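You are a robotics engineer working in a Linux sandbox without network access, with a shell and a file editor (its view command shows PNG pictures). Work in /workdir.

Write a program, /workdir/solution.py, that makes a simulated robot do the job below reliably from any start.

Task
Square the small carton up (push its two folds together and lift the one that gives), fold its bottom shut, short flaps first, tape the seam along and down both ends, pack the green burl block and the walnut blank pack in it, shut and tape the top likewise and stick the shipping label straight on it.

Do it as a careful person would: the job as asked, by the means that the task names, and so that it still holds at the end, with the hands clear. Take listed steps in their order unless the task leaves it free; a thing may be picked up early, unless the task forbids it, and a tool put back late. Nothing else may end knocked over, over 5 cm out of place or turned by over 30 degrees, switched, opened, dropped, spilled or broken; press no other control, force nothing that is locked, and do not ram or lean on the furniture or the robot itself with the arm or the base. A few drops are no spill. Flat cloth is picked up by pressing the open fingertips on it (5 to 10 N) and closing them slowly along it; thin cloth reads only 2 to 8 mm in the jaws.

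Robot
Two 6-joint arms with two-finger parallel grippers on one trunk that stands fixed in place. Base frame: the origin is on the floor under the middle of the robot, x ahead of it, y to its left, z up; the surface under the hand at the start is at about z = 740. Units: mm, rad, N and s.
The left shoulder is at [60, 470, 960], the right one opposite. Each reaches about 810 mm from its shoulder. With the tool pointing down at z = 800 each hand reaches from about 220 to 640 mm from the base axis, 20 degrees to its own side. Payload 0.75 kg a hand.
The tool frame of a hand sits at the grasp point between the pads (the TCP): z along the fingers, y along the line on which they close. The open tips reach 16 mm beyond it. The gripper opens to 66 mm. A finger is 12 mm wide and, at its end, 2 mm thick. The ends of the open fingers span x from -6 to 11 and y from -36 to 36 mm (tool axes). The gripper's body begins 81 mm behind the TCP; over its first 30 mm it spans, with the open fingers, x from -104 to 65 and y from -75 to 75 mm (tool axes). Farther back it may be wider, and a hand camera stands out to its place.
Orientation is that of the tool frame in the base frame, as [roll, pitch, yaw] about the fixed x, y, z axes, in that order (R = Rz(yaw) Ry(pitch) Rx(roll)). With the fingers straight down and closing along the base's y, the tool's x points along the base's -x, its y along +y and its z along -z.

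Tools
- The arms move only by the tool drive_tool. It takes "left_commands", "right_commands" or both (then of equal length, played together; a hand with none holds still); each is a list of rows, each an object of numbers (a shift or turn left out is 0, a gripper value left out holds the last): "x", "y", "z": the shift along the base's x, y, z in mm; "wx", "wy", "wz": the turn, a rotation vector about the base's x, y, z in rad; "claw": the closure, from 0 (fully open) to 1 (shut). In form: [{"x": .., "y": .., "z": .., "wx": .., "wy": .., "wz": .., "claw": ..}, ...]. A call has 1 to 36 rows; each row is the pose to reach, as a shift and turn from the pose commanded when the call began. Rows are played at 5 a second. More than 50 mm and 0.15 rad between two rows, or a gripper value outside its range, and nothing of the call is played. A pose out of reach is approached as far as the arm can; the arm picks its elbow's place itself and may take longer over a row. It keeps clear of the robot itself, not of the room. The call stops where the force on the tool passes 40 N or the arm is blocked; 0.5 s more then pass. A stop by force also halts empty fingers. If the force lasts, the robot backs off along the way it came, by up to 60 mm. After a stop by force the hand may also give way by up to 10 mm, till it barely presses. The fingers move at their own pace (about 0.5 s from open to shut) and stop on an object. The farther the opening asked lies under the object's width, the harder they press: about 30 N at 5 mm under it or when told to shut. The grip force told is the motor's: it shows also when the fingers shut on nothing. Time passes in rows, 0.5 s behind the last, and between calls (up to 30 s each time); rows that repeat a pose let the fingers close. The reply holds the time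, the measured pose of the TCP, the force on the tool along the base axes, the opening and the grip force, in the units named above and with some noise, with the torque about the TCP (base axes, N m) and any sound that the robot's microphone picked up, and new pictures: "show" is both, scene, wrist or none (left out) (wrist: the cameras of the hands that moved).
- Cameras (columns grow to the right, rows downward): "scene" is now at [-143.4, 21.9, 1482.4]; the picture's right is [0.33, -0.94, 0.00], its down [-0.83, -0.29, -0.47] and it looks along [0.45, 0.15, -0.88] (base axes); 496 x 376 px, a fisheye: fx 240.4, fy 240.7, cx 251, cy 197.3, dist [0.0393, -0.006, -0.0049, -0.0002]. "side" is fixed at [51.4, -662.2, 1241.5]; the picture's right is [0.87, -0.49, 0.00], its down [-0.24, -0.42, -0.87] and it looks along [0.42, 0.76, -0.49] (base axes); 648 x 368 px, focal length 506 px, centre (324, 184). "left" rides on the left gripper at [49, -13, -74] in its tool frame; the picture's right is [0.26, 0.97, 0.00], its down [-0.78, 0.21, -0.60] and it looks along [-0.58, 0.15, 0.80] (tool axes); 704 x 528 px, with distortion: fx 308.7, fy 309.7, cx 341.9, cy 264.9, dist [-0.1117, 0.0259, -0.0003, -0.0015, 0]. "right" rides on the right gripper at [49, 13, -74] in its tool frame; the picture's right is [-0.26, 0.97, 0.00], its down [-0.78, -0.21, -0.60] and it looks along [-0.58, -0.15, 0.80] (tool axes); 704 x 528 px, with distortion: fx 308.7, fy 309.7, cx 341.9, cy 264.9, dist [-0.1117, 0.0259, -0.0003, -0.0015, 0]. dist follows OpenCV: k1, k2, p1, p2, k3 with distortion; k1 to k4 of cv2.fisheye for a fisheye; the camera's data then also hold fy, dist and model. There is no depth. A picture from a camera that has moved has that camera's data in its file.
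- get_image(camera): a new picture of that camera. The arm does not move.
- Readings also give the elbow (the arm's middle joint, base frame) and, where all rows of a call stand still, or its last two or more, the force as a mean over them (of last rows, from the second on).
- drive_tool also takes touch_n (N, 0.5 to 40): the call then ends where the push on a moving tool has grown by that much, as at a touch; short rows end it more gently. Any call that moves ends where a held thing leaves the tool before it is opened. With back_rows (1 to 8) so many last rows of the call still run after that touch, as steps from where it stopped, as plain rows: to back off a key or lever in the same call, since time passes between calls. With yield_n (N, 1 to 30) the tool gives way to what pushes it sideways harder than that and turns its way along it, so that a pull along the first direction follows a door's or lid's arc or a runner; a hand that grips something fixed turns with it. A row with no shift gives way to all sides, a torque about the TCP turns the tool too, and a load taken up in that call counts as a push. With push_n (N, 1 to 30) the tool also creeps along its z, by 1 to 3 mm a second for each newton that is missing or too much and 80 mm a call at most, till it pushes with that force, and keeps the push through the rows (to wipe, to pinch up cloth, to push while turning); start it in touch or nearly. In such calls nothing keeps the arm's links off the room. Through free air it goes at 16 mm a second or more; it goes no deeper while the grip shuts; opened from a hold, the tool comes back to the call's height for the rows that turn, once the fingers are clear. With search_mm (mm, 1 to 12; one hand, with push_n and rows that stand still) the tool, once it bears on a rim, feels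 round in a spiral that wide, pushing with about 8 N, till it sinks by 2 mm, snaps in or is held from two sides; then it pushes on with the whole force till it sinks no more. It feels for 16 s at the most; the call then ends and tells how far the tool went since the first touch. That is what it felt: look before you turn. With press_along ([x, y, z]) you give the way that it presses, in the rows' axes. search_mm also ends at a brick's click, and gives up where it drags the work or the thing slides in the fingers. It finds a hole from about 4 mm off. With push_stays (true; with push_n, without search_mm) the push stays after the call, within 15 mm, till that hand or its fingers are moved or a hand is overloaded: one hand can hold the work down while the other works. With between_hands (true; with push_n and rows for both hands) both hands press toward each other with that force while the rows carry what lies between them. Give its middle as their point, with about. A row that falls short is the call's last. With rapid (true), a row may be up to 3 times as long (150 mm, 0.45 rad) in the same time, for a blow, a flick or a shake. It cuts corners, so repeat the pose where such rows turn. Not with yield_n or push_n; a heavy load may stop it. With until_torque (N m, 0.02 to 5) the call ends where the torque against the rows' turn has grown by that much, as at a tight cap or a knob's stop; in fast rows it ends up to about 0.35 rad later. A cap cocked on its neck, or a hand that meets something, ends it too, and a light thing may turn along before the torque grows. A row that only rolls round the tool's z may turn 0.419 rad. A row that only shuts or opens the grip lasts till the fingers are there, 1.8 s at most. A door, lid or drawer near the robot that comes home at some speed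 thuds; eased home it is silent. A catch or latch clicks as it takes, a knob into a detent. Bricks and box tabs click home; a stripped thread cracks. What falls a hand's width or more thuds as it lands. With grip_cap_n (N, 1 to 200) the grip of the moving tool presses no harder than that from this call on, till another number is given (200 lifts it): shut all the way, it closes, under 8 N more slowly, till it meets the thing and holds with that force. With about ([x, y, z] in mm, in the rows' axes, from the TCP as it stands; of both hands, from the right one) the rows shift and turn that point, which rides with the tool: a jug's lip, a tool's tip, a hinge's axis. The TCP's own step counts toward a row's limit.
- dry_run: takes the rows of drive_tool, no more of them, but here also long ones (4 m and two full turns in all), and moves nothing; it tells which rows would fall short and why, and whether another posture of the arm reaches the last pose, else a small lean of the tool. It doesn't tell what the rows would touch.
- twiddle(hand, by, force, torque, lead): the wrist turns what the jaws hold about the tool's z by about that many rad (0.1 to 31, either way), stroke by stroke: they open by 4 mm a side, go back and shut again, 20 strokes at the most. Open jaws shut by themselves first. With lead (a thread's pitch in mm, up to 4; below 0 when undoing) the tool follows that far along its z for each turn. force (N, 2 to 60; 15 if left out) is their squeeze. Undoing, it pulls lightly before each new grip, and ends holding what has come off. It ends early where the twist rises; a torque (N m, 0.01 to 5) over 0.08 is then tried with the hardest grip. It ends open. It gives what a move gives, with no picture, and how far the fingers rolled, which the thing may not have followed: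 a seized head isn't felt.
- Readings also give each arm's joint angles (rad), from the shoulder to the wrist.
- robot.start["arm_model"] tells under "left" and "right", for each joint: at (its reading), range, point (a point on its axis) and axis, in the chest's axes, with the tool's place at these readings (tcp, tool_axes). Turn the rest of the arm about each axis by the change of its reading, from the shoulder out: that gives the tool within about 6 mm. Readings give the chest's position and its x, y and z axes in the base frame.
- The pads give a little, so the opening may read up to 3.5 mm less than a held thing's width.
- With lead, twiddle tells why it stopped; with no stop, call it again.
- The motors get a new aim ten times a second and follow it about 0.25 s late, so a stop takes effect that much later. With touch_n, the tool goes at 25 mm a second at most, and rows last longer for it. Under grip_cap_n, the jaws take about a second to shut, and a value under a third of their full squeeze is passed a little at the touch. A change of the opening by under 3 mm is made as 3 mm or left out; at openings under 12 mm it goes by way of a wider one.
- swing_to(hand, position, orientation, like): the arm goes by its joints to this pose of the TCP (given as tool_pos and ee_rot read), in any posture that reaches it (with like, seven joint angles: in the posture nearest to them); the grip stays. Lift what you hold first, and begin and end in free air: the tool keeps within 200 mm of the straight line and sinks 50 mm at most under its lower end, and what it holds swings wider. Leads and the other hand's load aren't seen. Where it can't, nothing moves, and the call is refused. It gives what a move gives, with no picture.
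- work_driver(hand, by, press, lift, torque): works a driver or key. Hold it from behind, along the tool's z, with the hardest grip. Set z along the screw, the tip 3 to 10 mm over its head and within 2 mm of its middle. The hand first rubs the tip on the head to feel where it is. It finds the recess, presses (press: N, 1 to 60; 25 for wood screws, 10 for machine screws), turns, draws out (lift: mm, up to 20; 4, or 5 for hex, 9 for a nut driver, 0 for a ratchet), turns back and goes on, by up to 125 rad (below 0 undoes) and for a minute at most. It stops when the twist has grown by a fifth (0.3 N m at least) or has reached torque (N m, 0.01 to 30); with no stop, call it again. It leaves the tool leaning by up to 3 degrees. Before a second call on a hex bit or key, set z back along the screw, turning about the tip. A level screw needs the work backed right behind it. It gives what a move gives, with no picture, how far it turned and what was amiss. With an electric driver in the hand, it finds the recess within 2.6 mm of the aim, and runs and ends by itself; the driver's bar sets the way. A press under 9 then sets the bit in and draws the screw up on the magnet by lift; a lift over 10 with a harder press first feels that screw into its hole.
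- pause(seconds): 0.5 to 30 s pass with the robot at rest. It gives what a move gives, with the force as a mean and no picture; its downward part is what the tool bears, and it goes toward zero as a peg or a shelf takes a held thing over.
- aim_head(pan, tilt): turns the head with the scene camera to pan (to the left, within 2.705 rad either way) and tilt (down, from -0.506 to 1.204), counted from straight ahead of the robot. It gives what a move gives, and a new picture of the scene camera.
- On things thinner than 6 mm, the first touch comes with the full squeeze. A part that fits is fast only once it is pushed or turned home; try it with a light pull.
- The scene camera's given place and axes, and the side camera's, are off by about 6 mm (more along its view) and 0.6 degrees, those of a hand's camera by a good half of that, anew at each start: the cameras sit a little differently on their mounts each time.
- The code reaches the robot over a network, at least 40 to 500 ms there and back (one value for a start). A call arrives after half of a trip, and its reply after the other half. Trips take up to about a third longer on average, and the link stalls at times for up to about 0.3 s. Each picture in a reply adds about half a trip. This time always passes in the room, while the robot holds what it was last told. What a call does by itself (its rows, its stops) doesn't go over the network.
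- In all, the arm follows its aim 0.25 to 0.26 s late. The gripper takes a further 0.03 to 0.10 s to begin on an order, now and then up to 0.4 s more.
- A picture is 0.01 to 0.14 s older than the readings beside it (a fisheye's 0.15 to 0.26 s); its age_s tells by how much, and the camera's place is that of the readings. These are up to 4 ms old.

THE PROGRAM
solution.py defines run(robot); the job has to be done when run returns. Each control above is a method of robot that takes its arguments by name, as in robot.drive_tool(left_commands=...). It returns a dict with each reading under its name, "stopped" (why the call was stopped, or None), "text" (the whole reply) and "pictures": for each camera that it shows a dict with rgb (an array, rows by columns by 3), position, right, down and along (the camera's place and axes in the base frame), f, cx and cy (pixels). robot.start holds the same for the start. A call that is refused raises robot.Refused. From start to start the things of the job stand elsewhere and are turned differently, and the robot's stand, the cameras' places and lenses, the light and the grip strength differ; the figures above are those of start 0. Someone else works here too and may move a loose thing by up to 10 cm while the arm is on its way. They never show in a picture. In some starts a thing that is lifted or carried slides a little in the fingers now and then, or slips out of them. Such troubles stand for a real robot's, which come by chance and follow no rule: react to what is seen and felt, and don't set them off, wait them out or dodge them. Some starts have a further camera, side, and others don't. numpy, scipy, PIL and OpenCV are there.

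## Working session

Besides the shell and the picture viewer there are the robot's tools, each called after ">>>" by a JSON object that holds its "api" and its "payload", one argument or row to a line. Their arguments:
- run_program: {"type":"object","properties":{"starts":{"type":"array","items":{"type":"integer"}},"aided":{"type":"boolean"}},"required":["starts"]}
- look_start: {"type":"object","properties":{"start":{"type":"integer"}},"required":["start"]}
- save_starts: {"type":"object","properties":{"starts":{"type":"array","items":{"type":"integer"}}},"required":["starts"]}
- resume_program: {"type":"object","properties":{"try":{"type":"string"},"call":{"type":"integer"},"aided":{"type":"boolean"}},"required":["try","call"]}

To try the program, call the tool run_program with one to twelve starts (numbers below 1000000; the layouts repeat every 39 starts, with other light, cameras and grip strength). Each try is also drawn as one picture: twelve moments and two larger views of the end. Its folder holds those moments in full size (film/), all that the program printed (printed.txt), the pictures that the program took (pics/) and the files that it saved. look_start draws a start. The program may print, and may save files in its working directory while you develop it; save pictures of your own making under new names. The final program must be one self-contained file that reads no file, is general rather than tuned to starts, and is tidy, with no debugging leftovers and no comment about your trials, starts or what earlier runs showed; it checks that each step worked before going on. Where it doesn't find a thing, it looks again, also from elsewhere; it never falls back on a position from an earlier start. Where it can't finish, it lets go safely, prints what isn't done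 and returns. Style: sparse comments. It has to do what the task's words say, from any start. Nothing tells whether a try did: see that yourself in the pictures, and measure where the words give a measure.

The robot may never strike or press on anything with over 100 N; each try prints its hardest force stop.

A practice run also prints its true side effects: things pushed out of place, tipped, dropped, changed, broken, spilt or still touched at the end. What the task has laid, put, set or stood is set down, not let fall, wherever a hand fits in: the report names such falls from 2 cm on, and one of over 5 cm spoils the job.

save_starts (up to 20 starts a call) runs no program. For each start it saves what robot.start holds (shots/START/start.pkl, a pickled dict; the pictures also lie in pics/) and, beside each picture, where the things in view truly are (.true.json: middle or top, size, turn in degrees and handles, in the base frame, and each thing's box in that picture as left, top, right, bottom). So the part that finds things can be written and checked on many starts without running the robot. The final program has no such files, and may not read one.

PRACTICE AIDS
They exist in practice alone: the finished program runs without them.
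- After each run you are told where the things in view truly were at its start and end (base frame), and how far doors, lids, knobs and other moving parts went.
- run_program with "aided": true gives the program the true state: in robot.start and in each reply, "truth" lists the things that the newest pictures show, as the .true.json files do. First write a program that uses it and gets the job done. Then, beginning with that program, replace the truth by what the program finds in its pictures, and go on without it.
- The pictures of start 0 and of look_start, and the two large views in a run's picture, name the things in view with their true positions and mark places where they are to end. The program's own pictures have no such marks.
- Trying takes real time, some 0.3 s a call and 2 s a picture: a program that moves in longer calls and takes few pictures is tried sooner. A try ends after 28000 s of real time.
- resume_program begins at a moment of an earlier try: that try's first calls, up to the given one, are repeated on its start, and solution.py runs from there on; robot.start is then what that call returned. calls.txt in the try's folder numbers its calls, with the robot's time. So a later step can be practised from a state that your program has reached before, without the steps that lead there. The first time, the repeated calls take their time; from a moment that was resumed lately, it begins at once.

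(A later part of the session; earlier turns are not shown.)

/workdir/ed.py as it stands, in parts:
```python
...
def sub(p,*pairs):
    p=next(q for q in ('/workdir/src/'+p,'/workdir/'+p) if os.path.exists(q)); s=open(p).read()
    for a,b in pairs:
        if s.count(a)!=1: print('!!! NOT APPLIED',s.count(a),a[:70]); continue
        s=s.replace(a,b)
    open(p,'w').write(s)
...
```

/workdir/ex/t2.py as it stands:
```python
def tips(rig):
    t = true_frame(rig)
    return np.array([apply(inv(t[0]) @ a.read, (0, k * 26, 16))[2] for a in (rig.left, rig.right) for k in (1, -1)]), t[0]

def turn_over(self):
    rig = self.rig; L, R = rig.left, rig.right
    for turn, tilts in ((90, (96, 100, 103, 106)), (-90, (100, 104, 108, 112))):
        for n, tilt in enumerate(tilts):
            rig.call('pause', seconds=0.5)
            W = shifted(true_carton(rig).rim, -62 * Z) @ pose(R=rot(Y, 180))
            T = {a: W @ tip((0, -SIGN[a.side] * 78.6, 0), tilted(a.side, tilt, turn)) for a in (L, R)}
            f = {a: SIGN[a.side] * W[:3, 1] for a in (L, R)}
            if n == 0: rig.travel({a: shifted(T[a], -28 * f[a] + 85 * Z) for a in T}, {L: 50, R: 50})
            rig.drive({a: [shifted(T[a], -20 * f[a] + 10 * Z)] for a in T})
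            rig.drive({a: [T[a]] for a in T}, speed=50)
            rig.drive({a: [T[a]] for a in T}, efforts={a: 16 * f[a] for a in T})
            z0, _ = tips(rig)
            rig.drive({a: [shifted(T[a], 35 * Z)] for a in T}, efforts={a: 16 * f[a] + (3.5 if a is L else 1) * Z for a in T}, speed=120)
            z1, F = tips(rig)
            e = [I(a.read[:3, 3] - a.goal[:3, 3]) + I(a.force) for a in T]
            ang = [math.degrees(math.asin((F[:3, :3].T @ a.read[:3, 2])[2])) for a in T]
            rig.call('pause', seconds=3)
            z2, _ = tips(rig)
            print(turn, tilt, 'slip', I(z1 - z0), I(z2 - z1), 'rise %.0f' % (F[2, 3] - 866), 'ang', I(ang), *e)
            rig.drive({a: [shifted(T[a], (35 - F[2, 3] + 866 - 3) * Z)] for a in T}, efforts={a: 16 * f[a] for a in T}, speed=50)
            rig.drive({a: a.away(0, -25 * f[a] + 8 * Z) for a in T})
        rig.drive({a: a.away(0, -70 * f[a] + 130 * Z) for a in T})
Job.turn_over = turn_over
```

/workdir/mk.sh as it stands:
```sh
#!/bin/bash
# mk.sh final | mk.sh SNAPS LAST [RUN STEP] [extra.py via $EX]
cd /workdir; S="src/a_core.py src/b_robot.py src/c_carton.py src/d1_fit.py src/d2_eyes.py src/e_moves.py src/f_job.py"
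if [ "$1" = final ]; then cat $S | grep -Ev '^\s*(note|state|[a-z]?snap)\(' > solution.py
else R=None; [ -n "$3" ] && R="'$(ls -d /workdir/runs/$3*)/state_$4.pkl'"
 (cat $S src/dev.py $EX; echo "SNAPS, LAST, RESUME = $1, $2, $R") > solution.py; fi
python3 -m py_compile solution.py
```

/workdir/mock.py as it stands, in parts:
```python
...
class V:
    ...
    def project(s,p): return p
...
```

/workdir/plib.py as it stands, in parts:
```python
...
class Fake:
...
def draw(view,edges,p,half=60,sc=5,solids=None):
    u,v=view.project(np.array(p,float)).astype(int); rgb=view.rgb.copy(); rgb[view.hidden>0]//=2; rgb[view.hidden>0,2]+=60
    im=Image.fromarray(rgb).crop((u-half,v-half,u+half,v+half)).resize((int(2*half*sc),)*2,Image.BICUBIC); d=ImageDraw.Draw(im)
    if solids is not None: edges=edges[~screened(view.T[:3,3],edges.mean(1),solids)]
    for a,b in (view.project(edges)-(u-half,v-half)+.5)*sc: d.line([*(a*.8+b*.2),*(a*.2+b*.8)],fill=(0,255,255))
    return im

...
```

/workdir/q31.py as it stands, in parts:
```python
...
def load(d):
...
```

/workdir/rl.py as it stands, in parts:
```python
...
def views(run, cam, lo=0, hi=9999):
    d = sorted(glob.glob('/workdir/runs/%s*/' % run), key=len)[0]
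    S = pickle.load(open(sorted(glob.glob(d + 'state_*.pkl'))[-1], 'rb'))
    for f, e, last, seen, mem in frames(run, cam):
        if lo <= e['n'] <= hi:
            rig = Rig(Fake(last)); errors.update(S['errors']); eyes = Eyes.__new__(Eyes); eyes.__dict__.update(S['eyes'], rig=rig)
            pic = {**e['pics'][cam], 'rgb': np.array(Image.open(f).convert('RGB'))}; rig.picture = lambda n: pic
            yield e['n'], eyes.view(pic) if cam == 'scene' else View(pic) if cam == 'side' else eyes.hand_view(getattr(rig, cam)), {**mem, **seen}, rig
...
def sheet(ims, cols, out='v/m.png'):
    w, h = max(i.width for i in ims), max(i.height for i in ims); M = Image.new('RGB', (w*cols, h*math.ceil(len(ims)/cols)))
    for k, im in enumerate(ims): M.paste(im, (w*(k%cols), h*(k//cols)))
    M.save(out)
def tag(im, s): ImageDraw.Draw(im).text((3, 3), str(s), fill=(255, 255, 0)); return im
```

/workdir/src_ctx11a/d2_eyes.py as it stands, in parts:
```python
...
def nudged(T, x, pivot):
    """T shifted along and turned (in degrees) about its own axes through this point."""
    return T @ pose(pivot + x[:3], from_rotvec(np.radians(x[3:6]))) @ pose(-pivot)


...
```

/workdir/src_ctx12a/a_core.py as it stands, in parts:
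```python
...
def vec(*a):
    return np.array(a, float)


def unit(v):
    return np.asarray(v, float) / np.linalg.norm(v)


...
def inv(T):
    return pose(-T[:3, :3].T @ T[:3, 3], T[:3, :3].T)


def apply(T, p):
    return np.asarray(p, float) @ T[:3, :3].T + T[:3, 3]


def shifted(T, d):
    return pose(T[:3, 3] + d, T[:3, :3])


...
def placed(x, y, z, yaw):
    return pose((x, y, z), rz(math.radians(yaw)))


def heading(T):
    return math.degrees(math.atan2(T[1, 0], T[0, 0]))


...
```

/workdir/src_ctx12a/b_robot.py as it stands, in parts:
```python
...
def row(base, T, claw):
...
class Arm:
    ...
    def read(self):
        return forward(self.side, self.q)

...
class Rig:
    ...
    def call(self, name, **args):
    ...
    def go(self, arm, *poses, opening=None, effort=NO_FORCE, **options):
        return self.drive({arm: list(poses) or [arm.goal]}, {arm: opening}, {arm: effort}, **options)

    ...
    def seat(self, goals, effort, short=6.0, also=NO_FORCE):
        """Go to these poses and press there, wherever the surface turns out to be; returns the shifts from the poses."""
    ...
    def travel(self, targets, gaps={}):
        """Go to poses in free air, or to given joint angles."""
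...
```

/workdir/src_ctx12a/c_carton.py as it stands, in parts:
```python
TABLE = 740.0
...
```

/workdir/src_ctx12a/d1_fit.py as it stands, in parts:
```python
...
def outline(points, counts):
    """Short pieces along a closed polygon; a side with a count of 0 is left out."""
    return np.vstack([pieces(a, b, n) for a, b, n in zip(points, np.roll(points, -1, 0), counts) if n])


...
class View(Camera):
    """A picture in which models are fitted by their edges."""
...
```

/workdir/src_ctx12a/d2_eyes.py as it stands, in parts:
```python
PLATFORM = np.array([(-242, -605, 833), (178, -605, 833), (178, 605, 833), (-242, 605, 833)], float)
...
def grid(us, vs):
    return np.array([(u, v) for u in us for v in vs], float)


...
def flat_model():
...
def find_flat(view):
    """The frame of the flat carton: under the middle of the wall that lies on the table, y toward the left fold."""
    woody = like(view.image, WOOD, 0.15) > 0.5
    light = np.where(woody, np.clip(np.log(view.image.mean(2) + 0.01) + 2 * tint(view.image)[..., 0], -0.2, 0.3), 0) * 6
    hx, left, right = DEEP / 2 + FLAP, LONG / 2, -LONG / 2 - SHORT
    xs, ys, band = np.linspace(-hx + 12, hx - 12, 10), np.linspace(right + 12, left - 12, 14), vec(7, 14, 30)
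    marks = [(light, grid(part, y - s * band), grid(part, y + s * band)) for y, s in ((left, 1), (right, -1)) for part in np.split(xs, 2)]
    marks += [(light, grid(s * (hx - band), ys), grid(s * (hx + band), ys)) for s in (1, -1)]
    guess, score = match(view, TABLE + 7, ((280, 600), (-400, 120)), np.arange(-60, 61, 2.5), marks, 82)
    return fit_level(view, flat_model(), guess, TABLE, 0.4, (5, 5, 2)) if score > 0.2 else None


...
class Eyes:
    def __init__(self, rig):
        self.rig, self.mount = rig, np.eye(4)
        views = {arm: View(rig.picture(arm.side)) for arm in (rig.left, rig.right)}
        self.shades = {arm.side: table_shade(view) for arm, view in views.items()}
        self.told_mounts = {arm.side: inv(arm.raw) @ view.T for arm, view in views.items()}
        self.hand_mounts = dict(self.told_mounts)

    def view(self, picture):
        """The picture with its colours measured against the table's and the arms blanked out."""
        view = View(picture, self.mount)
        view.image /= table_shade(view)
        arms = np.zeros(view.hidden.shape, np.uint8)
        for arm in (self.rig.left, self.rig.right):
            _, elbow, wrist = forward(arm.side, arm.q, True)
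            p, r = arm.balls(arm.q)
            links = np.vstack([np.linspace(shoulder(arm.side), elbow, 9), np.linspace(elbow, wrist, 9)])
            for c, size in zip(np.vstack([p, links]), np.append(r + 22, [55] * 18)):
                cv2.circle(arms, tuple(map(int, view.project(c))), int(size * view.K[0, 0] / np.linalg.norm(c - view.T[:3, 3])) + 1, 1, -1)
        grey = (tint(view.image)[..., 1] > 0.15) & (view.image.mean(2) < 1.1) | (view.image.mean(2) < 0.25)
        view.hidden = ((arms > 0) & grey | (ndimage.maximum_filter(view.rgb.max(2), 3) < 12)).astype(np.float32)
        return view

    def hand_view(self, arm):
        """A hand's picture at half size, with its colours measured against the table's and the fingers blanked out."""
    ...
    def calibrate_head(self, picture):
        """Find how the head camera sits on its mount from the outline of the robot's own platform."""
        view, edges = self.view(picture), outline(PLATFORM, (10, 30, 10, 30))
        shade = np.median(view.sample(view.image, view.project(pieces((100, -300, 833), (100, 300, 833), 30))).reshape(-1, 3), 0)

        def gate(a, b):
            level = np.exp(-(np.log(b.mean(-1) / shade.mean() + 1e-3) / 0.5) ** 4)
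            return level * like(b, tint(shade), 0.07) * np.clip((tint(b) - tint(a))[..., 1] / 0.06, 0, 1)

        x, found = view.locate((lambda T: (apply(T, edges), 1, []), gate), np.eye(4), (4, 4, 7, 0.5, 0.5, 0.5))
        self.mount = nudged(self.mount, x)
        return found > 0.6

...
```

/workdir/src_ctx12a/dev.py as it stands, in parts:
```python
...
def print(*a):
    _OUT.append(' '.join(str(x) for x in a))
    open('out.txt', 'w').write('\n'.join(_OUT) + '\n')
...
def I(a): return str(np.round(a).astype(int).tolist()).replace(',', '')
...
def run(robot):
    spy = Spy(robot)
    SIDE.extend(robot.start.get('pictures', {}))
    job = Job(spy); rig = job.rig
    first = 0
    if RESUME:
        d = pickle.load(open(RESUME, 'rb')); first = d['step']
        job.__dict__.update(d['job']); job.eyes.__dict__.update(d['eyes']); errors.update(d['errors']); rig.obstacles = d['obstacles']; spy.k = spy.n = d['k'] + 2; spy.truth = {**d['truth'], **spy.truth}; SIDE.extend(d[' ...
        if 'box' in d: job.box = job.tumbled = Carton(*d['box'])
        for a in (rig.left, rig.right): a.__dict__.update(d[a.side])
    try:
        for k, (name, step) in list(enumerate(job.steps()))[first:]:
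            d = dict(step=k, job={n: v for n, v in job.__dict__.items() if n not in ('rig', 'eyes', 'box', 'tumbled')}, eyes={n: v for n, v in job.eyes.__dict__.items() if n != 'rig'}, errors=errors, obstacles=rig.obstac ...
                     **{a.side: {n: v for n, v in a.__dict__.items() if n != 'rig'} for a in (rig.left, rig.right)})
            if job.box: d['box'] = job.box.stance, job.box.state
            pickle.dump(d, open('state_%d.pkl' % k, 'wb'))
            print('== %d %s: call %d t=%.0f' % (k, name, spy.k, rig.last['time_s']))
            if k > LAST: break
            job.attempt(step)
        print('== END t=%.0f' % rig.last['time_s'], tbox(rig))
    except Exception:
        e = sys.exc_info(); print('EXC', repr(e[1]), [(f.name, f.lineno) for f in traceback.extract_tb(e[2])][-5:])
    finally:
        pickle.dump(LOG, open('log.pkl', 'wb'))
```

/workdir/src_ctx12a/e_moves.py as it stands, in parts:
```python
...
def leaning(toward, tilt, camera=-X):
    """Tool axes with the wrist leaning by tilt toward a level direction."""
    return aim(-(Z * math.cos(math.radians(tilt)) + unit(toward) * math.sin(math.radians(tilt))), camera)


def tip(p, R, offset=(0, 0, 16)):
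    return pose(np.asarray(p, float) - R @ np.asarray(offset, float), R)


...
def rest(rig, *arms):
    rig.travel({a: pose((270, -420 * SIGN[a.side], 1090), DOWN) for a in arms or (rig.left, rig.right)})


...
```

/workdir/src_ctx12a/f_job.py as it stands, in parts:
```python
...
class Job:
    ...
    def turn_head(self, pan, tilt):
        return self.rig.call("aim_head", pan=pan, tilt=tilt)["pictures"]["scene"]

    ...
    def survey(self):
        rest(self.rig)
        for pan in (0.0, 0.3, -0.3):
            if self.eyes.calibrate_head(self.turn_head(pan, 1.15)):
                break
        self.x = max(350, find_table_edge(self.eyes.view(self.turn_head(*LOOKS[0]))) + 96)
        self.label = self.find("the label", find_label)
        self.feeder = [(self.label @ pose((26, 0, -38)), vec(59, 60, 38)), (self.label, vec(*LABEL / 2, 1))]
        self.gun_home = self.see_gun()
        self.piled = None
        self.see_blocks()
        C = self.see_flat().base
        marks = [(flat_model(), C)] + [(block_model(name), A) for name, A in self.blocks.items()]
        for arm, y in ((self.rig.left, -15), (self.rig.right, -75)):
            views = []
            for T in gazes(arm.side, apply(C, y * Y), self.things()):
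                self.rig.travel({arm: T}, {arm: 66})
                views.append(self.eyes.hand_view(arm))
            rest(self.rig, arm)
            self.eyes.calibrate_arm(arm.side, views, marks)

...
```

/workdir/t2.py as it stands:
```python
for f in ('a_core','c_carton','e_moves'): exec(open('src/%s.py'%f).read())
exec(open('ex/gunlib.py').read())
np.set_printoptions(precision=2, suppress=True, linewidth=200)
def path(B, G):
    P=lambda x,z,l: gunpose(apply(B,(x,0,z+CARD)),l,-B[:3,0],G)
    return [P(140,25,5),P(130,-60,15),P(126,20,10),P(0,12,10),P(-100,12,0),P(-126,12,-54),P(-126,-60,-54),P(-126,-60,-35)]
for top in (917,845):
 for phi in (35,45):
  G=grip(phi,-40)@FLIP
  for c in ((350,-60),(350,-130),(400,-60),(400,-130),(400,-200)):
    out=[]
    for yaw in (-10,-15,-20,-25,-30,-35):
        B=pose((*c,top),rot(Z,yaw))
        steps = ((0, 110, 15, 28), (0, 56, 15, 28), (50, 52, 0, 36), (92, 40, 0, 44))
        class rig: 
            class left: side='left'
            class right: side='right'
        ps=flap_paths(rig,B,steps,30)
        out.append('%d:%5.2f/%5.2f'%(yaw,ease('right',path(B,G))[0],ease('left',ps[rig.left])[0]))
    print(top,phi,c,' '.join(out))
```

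```bash
cd /workdir && grep '^==' runs/083_start29/out.txt | head -3; cat > ex/t3.py <<'E'

def square_up(self):
    rig = self.rig; L, R = rig.left, rig.right
    def C():
        rig.call('pause', seconds=0.5); return np.array(rig.robot.truth['small carton']['centre'], float)
    s = 1
    for name, tilts in (('cam', (12, 17, 20, 23, 26, 30, 36, 45)), ('d405', (20, 38)), ('side', (15, 30, 45))):
        for n, tilt in enumerate(tilts):
            p = C() * (1, 1, 0) + (0, -110, TABLE + 11)
            toward = unit(vec(-0.3, -1, 0))
            T = tip(p, leaning(toward, tilt, {'cam': toward, 'd405': -toward, 'side': np.cross(toward, Z)}[name]))
            if n == 0: rig.travel({R: shifted(T, 50 * Z)}, {R: 14 if name != 'side' else 0})
            rig.go(R, shifted(T, 14 * Z))
            d, = rig.seat({R: T}, -9 * Z)
            out = []
            for way in (s * X, -s * X):
                c0, h0 = C(), R.read[:3, 3]
                rig.go(R, shifted(R.goal, 25 * way), effort=-9 * Z + 4 * way, speed=60)
                out.append('%.0f/%.0f F%s' % ((C() - c0) @ way, (R.read[:3, 3] - h0) @ way, I(R.force)))
            print(name, tilt, 'z %.1f' % apply(R.read, (0, 0, 16))[2], *out)
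            rig.go(R, R.goal, shifted(R.goal, 20 * Z))
        rig.go(R, shifted(R.goal, 60 * Z))
    rest(rig)
    for T in (tip((300, -200, 760), leaning(-X, 30, -X)),):
        rig.travel({R: shifted(T, 80 * X + 40 * Z)})
        r = rig.call('dry_run', right_commands=[row(R.cmd, shifted(T, -k * 20 * X), None) for k in range(5)])
        print({k: v for k, v in r.items() if k != 'truth'})
    raise SystemError
Job.square_up = square_up
note = lambda *a: None
E
EX=ex/t3.py ./mk.sh 1 2 083_start29 2
```

```text
== 0 look the table over: call 2 t=0
== 1 make room: call 33 t=58
== 2 square the carton up: call 46 t=82
```

>>> {"api": "resume_program", "payload": {
  "try": "083_start29",
  "call": 46,
  "aided": true
}}

```text
start 29: the program ran to its end; ended at 267 s after 151 calls; force stops 0; side effects: none; picture: runs/086_start29/film.png
truly, at the start (base frame, mm): small carton middle [403.0, -51.0, 742.0], turned -85.0 degrees; green burl block middle [364.0, 122.0, 757.0], turned -173.0 degrees; small carton inside top [359.0, -54.0, 818.0], turned -85.0 degrees; walnut blank pack middle [393.0, 247.0, 751.0], turned -29.0 degrees; shipping label middle [555.0, 140.0, 815.0], turned -96.0 degrees; small carton front bottom flap middle [315.0, -58.0, 742.0], turned to 0.0 degrees (shut 90.0, open 0.0); small carton left bottom flap middle [316.0, -23.0, 748.0], turned to 0.0 degrees (shut 90.0, open 0.0); small carton left wall middle [401.0, -16.0, 748.0], turned to 2.0 degrees (shut 90.0, open 0.0); small carton back bottom flap middle [327.0, -207.0, 751.0], turned to 0.0 degrees (shut 90.0, open 0.0); small carton back wall middle [416.0, -200.0, 751.0], turned to 178.0 degrees (shut 90.0, open 0.0); small carton left top flap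 middle [485.0, -9.0, 748.0], turned to 0.0 degrees (shut 90.0, open 0.0); small carton right bottom flap middle [334.0, -242.0, 744.0], turned to -0.0 degrees (shut 90.0, open 0.0); small carton front top flap middle [492.0, -44.0, 742.0], turned to 0.0 degrees (shut 90.0, open 0.0); small carton back top flap middle [504.0, -193.0, 751.0], turned to 0.0 degrees (shut 90.0, open 0.0); maple pen blank middle [397.0, 365.0, 785.0], turned -90.0 degrees; blue sealing ring middle [331.0, 381.0, 767.0], turned -90.0 degrees
truly, at the end (base frame, mm): small carton middle [512.0, -36.0, 742.0], turned -103.0 degrees; green burl block middle [364.0, 122.0, 757.0], turned -173.0 degrees; small carton inside top [468.0, -26.0, 818.0], turned -103.0 degrees; walnut blank pack middle [393.0, 247.0, 751.0], turned -29.0 degrees; shipping label middle [555.0, 140.0, 815.0], turned -96.0 degrees; small carton right bottom flap middle [389.0, -198.0, 744.0], turned to 0.0 degrees (shut 90.0, open 0.0); small carton back bottom flap middle [392.0, -163.0, 751.0], turned to 0.0 degrees (shut 90.0, open 0.0); small carton back wall middle [479.0, -182.0, 751.0], turned to 178.0 degrees (shut 90.0, open 0.0); small carton front bottom flap middle [425.0, -17.0, 742.0], turned to 0.0 degrees (shut 90.0, open 0.0); small carton back top flap middle [566.0, -202.0, 751.0], turned to 0.0 degrees (shut 90.0, open 0.0); small carton left bottom flap middle [436.0, 17.0, 748.0], turned to 0.0 degrees (shut 90.0, open 0.0); small carton left wall middle [519.0, -2.0, 748.0], turned to 2.0 degrees (shut 90.0, open 0.0); small carton front top flap middle [598.0, -55.0, 742.0], turned to 0.0 degrees (shut 90.0, open 0.0); small carton left top flap middle [602.0, -20.0, 748.0], turned to 0.1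 degrees (shut 90.0, open 0.0); blue sealing ring middle [331.0, 437.0, 767.0], turned -90.0 degrees; blue sealing ring middle [331.0, 381.0, 767.0], turned -90.0 degrees
truly, parts that move: small carton front bottom flap turns from 90 (shut) to 0 (open) degrees: 0 at the start, 0 to 0 on the way, 0 at the end; small carton left bottom flap turns from 90 (shut) to 0 (open) degrees: 0 at the start, 0 to 0.1 on the way, 0 at the end; small carton left wall turns from 90 (shut) to 0 (open) degrees: 2 at the start, 2 to 2 on the way, 2 at the end; small carton back bottom flap turns from 90 (shut) to 0 (open) degrees: 0 at the start, 0 to 0 on the way, 0 at the end; small carton back wall turns from 90 (shut) to 0 (open) degrees: 178 at the start, 178 to 178 on the way, 178 at the end; small carton left top flap turns from 90 (shut) to 0 (open) degrees: 0 at the start, 0 to 0.1 on the way, 0.1 at the end; small carton right bottom flap turns from 90 (shut) to 0 (open) degrees: -0 at the start, -0 to -0 on the way, 0 at the end; small carton front top flap turns from 90 (shut) to 0 (open) degrees: 0 at the start, 0 to 0 on the way, 0 at the end
```

```bash
cd /workdir && head -24 runs/086*/out.txt | cut -c1-1200
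```

```text
== 2 square the carton up: call 48 t=82
cam 12 z 754.4 21/23 F[-8 0 17] 11/16 F[6 0 11]
cam 17 z 754.8 21/24 F[-9 -2 16] 9/15 F[7 2 11]
cam 20 z 755.4 19/22 F[-10 -1 16] 9/14 F[8 2 12]
cam 23 z 755.7 20/23 F[-6 0 12] 11/16 F[6 0 10]
cam 26 z 756.0 20/21 F[-7 -1 13] 11/15 F[6 0 9]
cam 30 z 756.6 18/20 F[-8 -1 15] 10/14 F[6 2 10]
cam 36 z 757.5 20/23 F[-8 -2 14] 12/18 F[6 1 12]
cam 45 z 758.9 17/19 F[-9 -2 16] 10/16 F[6 1 10]
d405 20 z 753.1 24/25 F[-8 -2 17] 11/16 F[7 1 10]
d405 38 z 753.9 20/23 F[-8 -2 15] 10/16 F[6 0 11]
side 15 z 752.4 24/24 F[-7 -1 15] 16/20 F[5 1 13]
side 30 z 752.5 23/23 F[-8 -2 17] 11/15 F[7 1 11]
side 45 z 753.0 21/22 F[-7 -1 14] 10/16 F[6 1 10]
{'stopped': None, 'text': "right hand would fall short: row 2, 3, 4, 5 (row 2: the arm would meet the robot's body; short by 4.0 mm and 0.0 rad; no clear posture reaches the last pose from here; it does with the tool turned by [0.0, 0.524, 0.0] rad about the base axes)", 'right hand would fall short': "row 2, 3, 4, 5 (row 2: the arm would meet the robot's body; short by 4.0 mm and 0.0 rad; no clear posture reaches the last pose from here; it does with the tool turned by [0.0, 0.524, 0.0] rad about the base axes)", 'pictures': {}}
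EXC SystemError() [('run', 2246), ('attempt', 1679), ('square_up', 2279)]
```

```bash
cd /workdir && python3 - <<'E'
s=open('ex/t2.py').read()
s=s.replace("((90, (96, 100, 103, 106)), (-90, (100, 104, 108, 112)))","((90, (108, 108.1, 100.1, 104.1, 106.1, 108.1, 110, 114, 120, 130)),)")
s=s.replace("(3.5 if a is L else 1) * Z","(3.5 if a is L else 1) * Z * (tilt % 1 == 0)").replace("Job.turn_over","    raise SystemError\nJob.turn_over")
s=s.replace("z0, _ = tips(rig)","z0, F = tips(rig); ys = np.array([apply(inv(F) @ a.read, (0, k * 26, 16))[1] for a in T for k in (1, -1)]); a0 = [math.degrees(math.asin((F[:3, :3].T @ a.read[:3, 2])[2])) for a in T]").replace("'ang', I(ang),","ys, 'ang', I(a0), I(ang),")
open('ex/t2b.py','w').write(s)
E
EX=ex/t2b.py ./mk.sh 1 6 083_start32 6
```

```text
(no output)
```

>>> {"api": "resume_program", "payload": {
  "try": "083_start32",
  "call": 199,
  "aided": true
}}

```text
start 32: the program ran to its end; ended at 587 s after 85 calls; force stops 0; side effects: none; picture: runs/087_start32/film.png
truly, at the start (base frame, mm): small carton middle [417.0, -20.0, 742.0], turned -84.0 degrees; green burl block middle [390.0, 190.0, 757.0], turned -5.0 degrees; small carton inside top [373.0, -24.0, 818.0], turned -84.0 degrees; walnut blank pack middle [404.0, 340.0, 751.0], turned 96.0 degrees; shipping label middle [584.0, 305.0, 815.0], turned -118.0 degrees; small carton front bottom flap middle [329.0, -29.0, 742.0], turned to 0.0 degrees (shut 90.0, open 0.0); small carton left bottom flap middle [329.0, 6.0, 748.0], turned to 0.0 degrees (shut 90.0, open 0.0); small carton back bottom flap middle [345.0, -178.0, 751.0], turned to 0.0 degrees (shut 90.0, open 0.0); small carton left wall middle [413.0, 15.0,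 748.0], turned to 2.0 degrees (shut 90.0, open 0.0); maple pen blank middle [397.0, 465.0, 785.0], turned -90.0 degrees; small carton back wall middle [433.0, -169.0, 751.0], turned to 178.0 degrees (shut 90.0, open 0.0); maple pen blank middle [397.0, 510.0, 785.0], turned -90.0 degrees; label feeder middle [607.0, 292.0, 777.0], turned -118.0 degrees; blue sealing ring middle [331.0, 481.0, 767.0], turned -90.0 degrees; small carton left top flap middle [498.0, 24.0, 748.0], turned to 0.0 degrees (shut 90.0, open 0.0); small carton front top flap middle [505.0, -10.0, 742.0], turned to 0.0 degrees (shut 90.0, open 0.0)
truly, at the end (base frame, mm): small carton middle [333.0, -167.0, 866.0], turned -29.0 degrees; green burl block middle [390.0, 190.0, 757.0], turned -5.0 degrees; small carton inside top [369.0, -99.0, 911.0], turned -29.0 degrees; walnut blank pack middle [404.0, 340.0, 751.0], turned 96.0 degrees; shipping label middle [584.0, 305.0, 815.0], turned -118.0 degrees; small carton back bottom flap middle [391.0, -67.0, 917.0], turned to 90.2 degrees (shut 90.0, open 0.0); small carton back wall middle [409.0, -33.0, 866.0], turned to 91.4 degrees (shut 90.0, open 0.0); small carton front bottom flap middle [351.0, -133.0, 917.0], turned to 90.2 degrees (shut 90.0, open 0.0); small carton left bottom flap middle [306.0, -65.0, 913.0], turned to 89.9 degrees (shut 90.0, open 0.0); small carton right bottom flap middle [436.0, -135.0, 913.0], turned to 89.9 degrees (shut 90.0, open 0.0); small carton left wall middle [273.0, -46.0, 866.0], turned to 88.6 degrees (shut 90.0, open 0.0); small carton back top flap middle [409.0, -33.0, 778.0], turned to 0.1 degrees (shut 90.0, open 0.0); small carton right wall middle [469.0, -153.0, 866.0], turned to 88.6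 degrees (shut 90.0, open 0.0); small carton front top flap middle [333.0, -167.0, 778.0], turned to -0.4 degrees (shut 90.0, open 0.0); small carton left top flap middle [273.0, -46.0, 782.0], turned to 0.0 degrees (shut 90.0, open 0.0); small carton right top flap middle [469.0, -154.0, 782.0], turned to -0.0 degrees (shut 90.0, open 0.0)
truly, parts that move: small carton front bottom flap turns from 90 (shut) to 0 (open) degrees: 0 at the start, 0 to 90.4 on the way, 90.2 at the end; small carton left bottom flap turns from 90 (shut) to 0 (open) degrees: 0 at the start, 0 to 91.5 on the way, 89.9 at the end; small carton back bottom flap turns from 90 (shut) to 0 (open) degrees: 0 at the start, 0 to 90.4 on the way, 90.2 at the end; small carton left wall turns from 90 (shut) to 0 (open) degrees: 2 at the start, 2 to 88.7 on the way, 88.6 at the end; small carton back wall turns from 90 (shut) to 0 (open) degrees: 178 at the start, 91.3 to 178 on the way, 91.4 at the end; small carton left top flap turns from 90 (shut) to 0 (open) degrees: 0 at the start, 0 to 0 on the way, 0 at the end; small carton front top flap turns from 90 (shut) to 0 (open) degrees: 0 at the start, -1 to 1.6 on the way, -0.4 at the end; small carton right bottom flap turns from 90 (shut) to 0 (open) degrees: 92.6 at the start, 89.9 to 92.6 on the way, 89.9 at the end
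```

```bash
cd /workdir && head -24 runs/087*/out.txt | cut -c1-200
```

```text
== 6 turn it over: call 201 t=443
90 108 slip [-31 -31 -32 -31] [-1 -1 0 0] rise 3 [ 83.1  83.8 -81.2 -81.2] ang [19 19] [22 15] [8 7 -11][11 16 -4] [3 1 0][-8 -18 -2]
90 108.1 slip [-24 -22 -23 -23] [-1 -1 0 0] rise 7 [ 83.4  84.3 -81.1 -81.1] ang [19 19] [25 12] [4 7 -19][10 11 -3] [2 1 3][-5 -12 -1]
90 100.1 slip [0 1 0 0] [0 0 0 0] rise 25 [ 82.1  83.1 -79.8 -80. ] ang [10 10] [18 2] [4 7 -23][10 11 -5] [4 3 1][-6 -14 0]
90 104.1 slip [-1 0 0 0] [0 0 -1 -1] rise 28 [ 82.8  83.9 -80.5 -80.6] ang [14 14] [23 6] [4 8 -22][11 11 -4] [2 3 2][-6 -13 0]
90 106.1 slip [0 0 0 0] [0 0 0 0] rise 26 [ 82.9  83.7 -80.6 -80.6] ang [16 16] [25 8] [3 8 -24][11 12 -4] [3 3 2][-6 -13 -1]
90 108.1 slip [-18 -16 -23 -23] [-1 -1 0 0] rise 9 [ 83.1  83.6 -81.4 -81.2] ang [19 19] [27 10] [4 7 -24][9 12 -3] [2 3 4][-7 -13 -1]
90 110 slip [-29 -29 -30 -30] [0 0 0 0] rise 3 [ 83.7  84.1 -81.3 -81. ] ang [21 20] [23 17] [7 7 -12][10 11 -3] [1 2 1][-6 -13 -2]
90 114 slip [-35 -35 -35 -35] [0 0 0 0] rise 1 [ 84.   84.5 -82.3 -82.1] ang [25 25] [26 23] [8 6 -7][10 12 -1] [1 -1 0][-8 -14 -2]
90 120 slip [-33 -33 -35 -35] [-3 -3 0 0] rise 0 [ 84.7  85.3 -82.9 -82.8] ang [30 31] [31 30] [7 6 -9][9 15 -2] [-1 -1 0][-8 -16 -2]
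90 130 slip [-31 -31 -33 -33] [0 0 -1 0] rise 0 [ 86.3  86.7 -84.2 -84. ] ang [41 41] [42 40] [9 6 -11][8 16 -2] [0 -4 -4][-10 -18 -2]
EXC SystemError() [('run', 2246), ('attempt', 1679), ('turn_over', 2280)]
```

```bash
cd /workdir; cat mock.py; cat mock_extra.py | head -30; cat mockall.sh mf.sh; cat ed.py
```

```text
import sys,pickle,subprocess,traceback
src=subprocess.getoutput("cat src/a_core.py src/b_robot.py src/c_carton.py src/d1_fit.py src/d2_eyes.py src/e_moves.py src/f_job.py | grep -Ev '^\\s*(note|state|[a-z]?snap)\\('")
open('/tmp/m.py','w').write(src); exec(compile(src,'/tmp/m.py','exec'))
np.set_printoptions(precision=1,suppress=True,linewidth=200)
LAY=pickle.load(open('layouts.pkl','rb')); W={}; rng=np.random.default_rng(int(sys.argv[1]))
class Bot:
    class Refused(Exception): pass
    def __init__(s,st): s.start=st
    def __getattr__(s,n): return lambda **a: {'pictures':{'scene':None,'left':None,'right':None}}
_init=Arm.__init__; _read,_q=Arm.raw,Arm.q
def init(a,rig,side): a.rig,a.side=rig,side; a._q=_q.fget(a); a.goal=_read.fget(a); a._g=66; _init(a,rig,side)
Arm.__init__=init; Arm.read=property(lambda a:a.goal); Arm.q=property(lambda a:a._q); Arm.force=property(lambda a:-getattr(a,'effort',NO_FORCE)); Arm.opening=property(lambda a:a._g)
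def where(): return '/'.join(f.name for f in traceback.extract_stack() if f.filename=='/tmp/m.py' and f.name not in('attempt','go','drive','commands','run','seat','<dictcomp>'))
_commands=Arm.commands
def commands(a,steps):
    out=_commands(a,steps); a._way=[]
    for T,_ in steps: a._q=nearest(a.side,T,a._q); a._way.append(a._q)
    return out
Arm.commands=commands
def low(k,v):
    k=k+' '+where()
    k=k.replace('tip_over/','').replace('fetch/','').replace('square_up/','')
    if v<W['low'].get(k,1e9): W['low'][k]=v
def play(rig,cmds,gaps,**o):
    n=len(next(iter(cmds.values()))); W['t']+=n/5+0.8; job=W['job']
    ways={a:a._way if a in cmds else [a._q]*n for a in (rig.left,rig.right)}
    for i in range(n):
        (p,r),(c,s)=(a.balls(w[i]) for a,w in ways.items())
        d=(np.linalg.norm(p[:,None]-c,axis=2)-r[:,None]-s).min()
        if d<(-16 if 'fold_long' in where() or 'straddle' in where() else -3): low('arms',d)
        for a,(p,r) in zip(ways,((p,r),(c,s))):
            if a not in cmds: continue
            if margin(ways[a][i])<0.03: low('margin '+a.side,100*margin(ways[a][i]))
            boxes={'feeder':job.feeder[0],'tongue':job.feeder[1],'platform':(pose((-32,0,783)),vec(210,605,50))} if hasattr(job,'feeder') else {}
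            if 'label' in where(): boxes.pop('tongue')
            if not any(k in where() for k in('take_block','put')): boxes.update({n[:5]:block_box(n,A) for n,A in W['blocks'].items()})
            for k,b in boxes.items():
                d=(outside(p,*b)-r).min()
                if d<3: low(k+' '+a.side,d)
    for a,g in gaps.items():
        if g is not None: a._g=g or (2 if 'flap' in where() or 'label' in where() else 22)
    if 'touch_n' in o:
        for a in cmds: a.goal=shifted(a.goal,-14*Z)
        return 'as much as was asked'
    return ''
Rig.play=play
def swing(rig,a,T,like=None): a.lost=False
Rig.swing=swing
Eyes.view=lambda e,p:None; Eyes.calibrate_head=lambda e,p:True; Eyes.__init__=lambda e,rig:setattr(e,'rig',rig); Eyes.hand_view=lambda e,a:None; Eyes.calibrate_arm=lambda e,s,v,m:len(v)<4 and low('views '+s,len(v))
def jitter(T,mm=6,deg=2.5): return placed(*(T[:2,3]+rng.normal(0,mm,2)),T[2,3],heading(T)+rng.normal(0,deg))
find_table_edge=lambda v:{200:230,250:264,300:312}[W['edge']]; find_label=lambda v:W['label']; find_gun=lambda v:W['gun']; find_flat=lambda v:W['flat']
def find_block(v,n,floor,*a): A=W['blocks'].get(n); return A if A is not None and abs(A[2,3]-floor)<5 else None
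def find_carton(v,box,**k):
    if 'see_tube' in where(): return Carton.at('lying',W['flat'],angle=W.get('angle',2)),0.8
    if box.stance=='lying' and box.angle<9: return box,0.8
    return Carton.at(box.stance,jitter(box.base,3,1.2),box.flaps,box.angle if box.angle<60 else 90),0.8 if box.stance!='lying' or not 'tip_over' in where() else 0.6
def wrap(name,after):
    f=globals()[name]
    def g(*a,**k): r=f(*a,**k); after(*a,**k); return r
    globals()[name]=g
wrap('drag',lambda rig,C,D,p,b,o=0:W.update(flat=jitter(shifted(D,10*Y),4,1.5))); wrap('turn_gun',lambda rig,way:W.update(gun=jitter(W['goal'],3,2)))
wrap('crack_open',lambda *a:W.update(angle=18,flat=shifted(W['flat'],14*Y))); wrap('overbend',lambda *a:W.update(angle=90,flat=shifted(W['flat'],18*Y)))
_fetch=Job.fetch
def fetch(j,n): _fetch(j,n); W['blocks'].pop(n); W['held']=n
Job.fetch=fetch
def put(rig,path):
    if 'clear_blocks' in where(): W['pl']=1; (n,A),=W['blocks'].items(); W['blocks'][W['held']]=shifted(A,BLOCKS[n][0][2]*Z)
wrap('put_block',put)
press_roller=lambda rig,way,f:-16*way*-1
class V:
    hidden=np.zeros((2,2)); image=np.ones((2,2,3))
    def project(s,p): return p
    def sample(s,m,p): return (p[...,0]>W['edge']).astype(float)
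_parking=parking; parking=lambda v,A,C:_parking(V(),A,C)
exec(open('mock_extra.py').read())
for s in map(int,sys.argv[2:] or range(39)):
    W.clear(); W.update(LAY[s],low={},t=0); W['blocks']=dict(W['blocks']); job=W['job']=Job(Bot(W['start'])); out=[]
    for name,step in job.steps():
        try: step()
        except Failed as e:
            out.append('FAIL %s in %s'%(e,'/'.join(f.name for f in traceback.extract_tb(e.__traceback__)[1:-1]))); break
    print(s,'P'*bool(W.get('pl')),*out,*('%s %.0f;'%(k.replace('seal/',''),v) for k,v in W['low'].items()))
Eyes.held_gun=lambda e,T,box:T

gun_seen_at=lambda *a:True; block_seen_at=lambda *a:True; tape_shares=lambda *a:(1,1,1)
Job.label_at=staticmethod(lambda v,P:P if P[2,3]>830 else None)
_turnings=turnings
def turnings(A,B): W['goal']=B; return _turnings(A,B)
#!/bin/bash
cd /workdir; (python3 mock.py ${1:-1} $(seq 0 19) > /tmp/m1.txt 2>&1 & python3 mock.py ${1:-1} $(seq 20 38) > /tmp/m2.txt 2>&1; wait); cat /tmp/m1.txt /tmp/m2.txt
#!/bin/bash
# mf.sh pattern: mock findings that match
python3 - "$1" <<'P'
import re,sys
for l in open('/tmp/all.txt'):
    n,_,r=l.partition(' '); h=[x.strip() for x in r.split(';') if re.search(sys.argv[1],x)]
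    if h: print(n,'; '.join(h)[:260])
P
import os
def sub(p,*pairs):
    p=next(q for q in ('/workdir/src/'+p,'/workdir/'+p) if os.path.exists(q)); s=open(p).read()
    for a,b in pairs:
        if s.count(a)!=1: print('!!! NOT APPLIED',s.count(a),a[:70]); continue
        s=s.replace(a,b)
    open(p,'w').write(s)
def func(p,name,text):
    """replace a def (top level or method) by text"""
    import re
    p='/workdir/src/'+p; s=open(p).read()
    m=re.search(r'^( *)def %s\(.*\n(?:(?:\1 .*)?\n)*'%name,s+'\n',re.M)
    old=m[0].rstrip('\n'); open(p,'w').write(s.replace(old,text.strip('\n')))
```

```bash
cd /workdir && cat rl.py; python3 - <<'E'
from ed import *
sub('d2_eyes.py',
('''        view.hidden = ((arms > 0) & grey | (ndimage.maximum_filter(view.rgb.max(2), 3) < 12)).astype(np.float32)
        return view''','''        view.hidden = ((arms > 0) & grey | (ndimage.maximum_filter(view.rgb.max(2), 3) < 12)).astype(np.float32)
        if self.head_known:
            cv2.fillPoly(view.hidden, [np.rint(view.project(outline(PLATFORM + 2 * X, (10, 30, 10, 30))[:, 0])).astype(np.int32)], 1)
        return view'''),
('''self.rig, self.mount = rig, np.eye(4)''','''self.rig, self.mount, self.head_known = rig, np.eye(4), False'''),
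('''the table's and the arms blanked out."""
        view = View(picture, self.mount)''','''the table's and the robot blanked out."""
        view = View(picture, self.mount)'''),
('''        self.mount = nudged(self.mount, x)
        return found > 0.6''','''        self.mount, self.head_known = nudged(self.mount, x), found > 0.6'''))
sub('f_job.py',('''            if self.eyes.calibrate_head(self.turn_head(pan, 1.15)):
                break
''','''            if not self.eyes.head_known:
                self.eyes.calibrate_head(self.turn_head(pan, 1.15))
'''))
sub('mock.py',("Eyes.view=lambda e,p:None;","Eyes.head_known=True; Eyes.view=lambda e,p:None;"))
E
```

```text
"""Replay a run's pictures with its calibration: views(run, cam) yields (call, view, truth, rig)."""
from plib import *
def views(run, cam, lo=0, hi=9999):
    d = sorted(glob.glob('/workdir/runs/%s*/' % run), key=len)[0]
    S = pickle.load(open(sorted(glob.glob(d + 'state_*.pkl'))[-1], 'rb'))
    for f, e, last, seen, mem in frames(run, cam):
        if lo <= e['n'] <= hi:
            rig = Rig(Fake(last)); errors.update(S['errors']); eyes = Eyes.__new__(Eyes); eyes.__dict__.update(S['eyes'], rig=rig)
            pic = {**e['pics'][cam], 'rgb': np.array(Image.open(f).convert('RGB'))}; rig.picture = lambda n: pic
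            yield e['n'], eyes.view(pic) if cam == 'scene' else View(pic) if cam == 'side' else eyes.hand_view(getattr(rig, cam)), {**mem, **seen}, rig
def over(v, edges=(), solids=None, sc=1):
    rgb = v.rgb.copy(); im = Image.fromarray(rgb).resize((int(rgb.shape[1]*sc), int(rgb.shape[0]*sc))); dr = ImageDraw.Draw(im)
    if len(edges):
        if solids is not None: edges = edges[~screened(v.T[:3, 3], edges.mean(1), solids)]
        for a, b in (v.project(edges)+.5)*sc: dr.line([*(a*.8+b*.2), *(a*.2+b*.8)], fill=(0, 255, 255))
    return im
def sheet(ims, cols, out='v/m.png'):
    w, h = max(i.width for i in ims), max(i.height for i in ims); M = Image.new('RGB', (w*cols, h*math.ceil(len(ims)/cols)))
    for k, im in enumerate(ims): M.paste(im, (w*(k%cols), h*(k//cols)))
    M.save(out)
def tag(im, s): ImageDraw.Draw(im).text((3, 3), str(s), fill=(255, 255, 0)); return im
```

```bash
cd /workdir && sed -i 's/eyes.__dict__.update(S\[.eyes.\], rig=rig)/eyes.__dict__.update(S["eyes"], rig=rig, head_known=True)/' rl.py && sed -i "s/job.eyes.__dict__.update(d\['eyes'\])/job.eyes.__dict__.update(d['eyes'], head_known=True)/" src/dev.py && cat > q43.py <<'E'
from rl import *
ims=[]
for run,ns in (('083_start20',(58,)),('083_start27',(54,59,66))):
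    for n,v,t,rig in views(run,'scene',min(ns),max(ns)):
        if n in ns:
            C=find_flat(v); c=t['small carton']
            print(run,n,None if C is None else (C[:2,3].round(),round(heading(C))),c['centre'],c['yaw']+90)
            T=placed(*c['centre'][:2],TABLE,c['yaw']+90)
            ims.append(tag(draw(v,flat_model()[0](T)[0],apply(T,(0,-60,0)),75,3.3),n))
sheet(ims,2)
E
python3 q43.py
```

```text
083_start20 58 (array([398.,  67.]), 3) [323.0, -8.0, 742.0] 1.0
083_start27 54 None [352.0, -225.0, 742.0] -4.0
083_start27 59 (array([ 341., -194.]), -2) [332.0, -195.0, 742.0] -2.0
083_start27 66 (array([ 345., -230.]), -1) [338.0, -229.0, 742.0] -2.0
```

View /workdir/v/m.png

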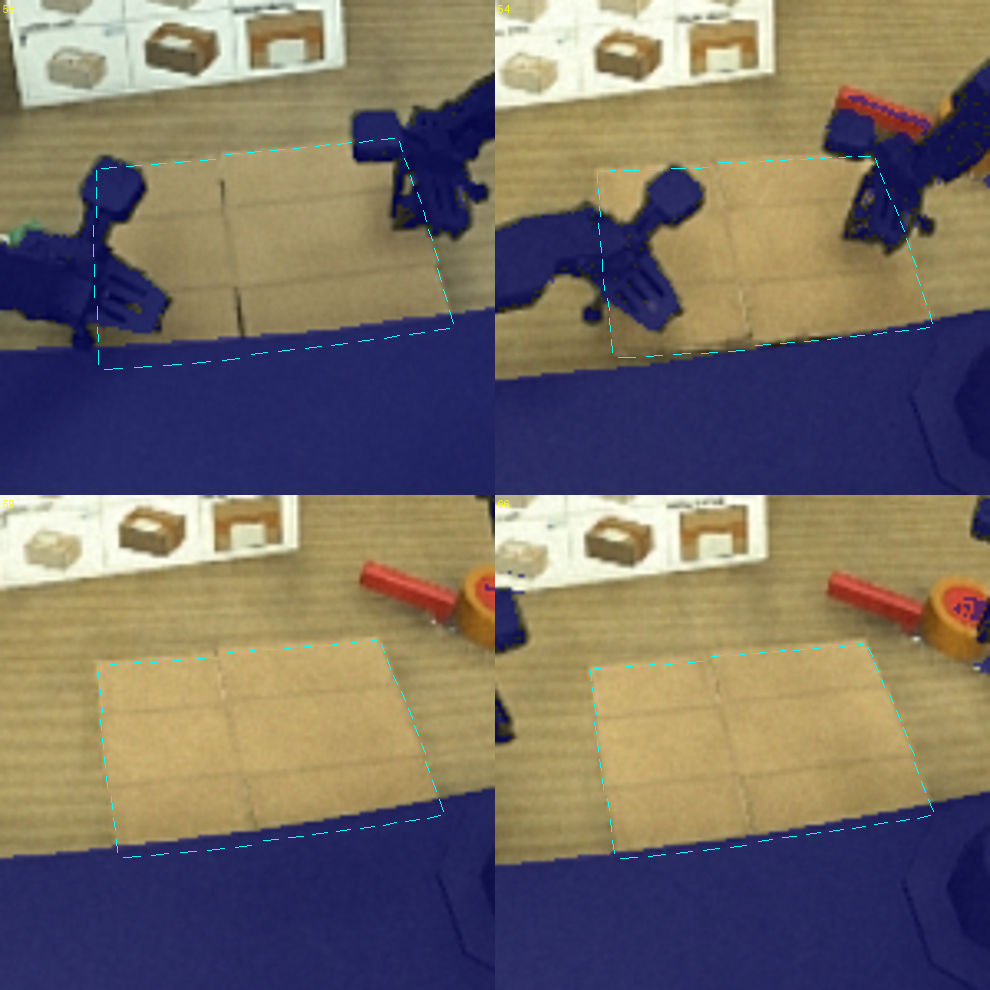

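```bash
cd /workdir && python3 - <<'E'
from ed import *
sub('d2_eyes.py',
('''    marks += [(light, grid(s * (hx - band), ys), grid(s * (hx + band), ys)) for s in (1, -1)]
''','''    marks += [(light, grid(hx - band, ys), grid(hx + band, ys)), (light, grid(2.5 * band - hx, ys), grid(-hx - band, ys))]
'''))
E
cat > q44.py <<'E'
from rl import *
import sys
for s in sorted(map(int,os.listdir('shots'))):
    if s%2!=int(sys.argv[1]): continue
    st=pickle.load(open(f'shots/{s}/start.pkl','rb')); rig=Rig(Fake(st)); rig.picture=lambda n:st['pictures'][n]; eyes=Eyes(rig); pic=st['pictures']['scene']
    c={t['name']:t for t in json.load(open(f'shots/{s}/pics/000_scene.true.json'))['things']}.get('small carton')
    eyes.calibrate_head(pic); C=find_flat(eyes.view(pic))
    if c: print(s,'' if eyes.head_known else 'UNCAL',None if C is None else '%.0f,%.0f,%.0f;'%(*(C[:2,3]-c['centre'][:2]),heading(C)-c['yaw']-90),end=' ')
E
sed -i '1a import os' q44.py; python3 q43.py; (python3 q44.py 0 > /tmp/a0 2>&1 & python3 q44.py 1 > /tmp/a1 2>&1; wait); cat /tmp/a0 /tmp/a1
```

```text
083_start20 58 (array([398.,  67.]), 3) [323.0, -8.0, 742.0] 1.0
083_start27 54 None [352.0, -225.0, 742.0] -4.0
083_start27 59 (array([ 341., -194.]), -2) [332.0, -195.0, 742.0] -2.0
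083_start27 66 (array([ 347., -230.]), -2) [338.0, -229.0, 742.0] -2.0
<string>:277: RuntimeWarning: divide by zero encountered in divide
<string>:277: RuntimeWarning: invalid value encountered in divide
0  1,-0,-0; 2  1,2,0; 4  3,1,0; 8  1,-1,-0; 10  1,-0,-0; 12  -1,2,-0; 14 UNCAL 27,-3,0; 16 UNCAL 2,-13,1; 18  1,1,-0; 20  2,1,-1; 22  1,-0,0; 24  0,0,-1; 26  2,0,0; 28  2,1,0; 30  2,-2,-0; 32  3,-3,-0; 34  2,0,0; 36  3,1,0; 38  1,-0,1; <string>:277: RuntimeWarning: divide by zero encountered in divide
<string>:277: RuntimeWarning: invalid value encountered in divide
1  1,-1,-0; 3  1,-1,-0; 5 UNCAL 10,6,-1; 7  None 9  1,1,1; 11  -1,0,-0; 13  2,0,-0; 15  1,0,-0; 17  0,-1,0; 19  0,-0,0; 21  1,-3,-0; 23  -0,2,0; 25  0,1,-0; 27  1,2,-0; 29  2,2,-0; 31  1,1,-0; 33  3,-0,-0; 37  2,-2,-1; 
```

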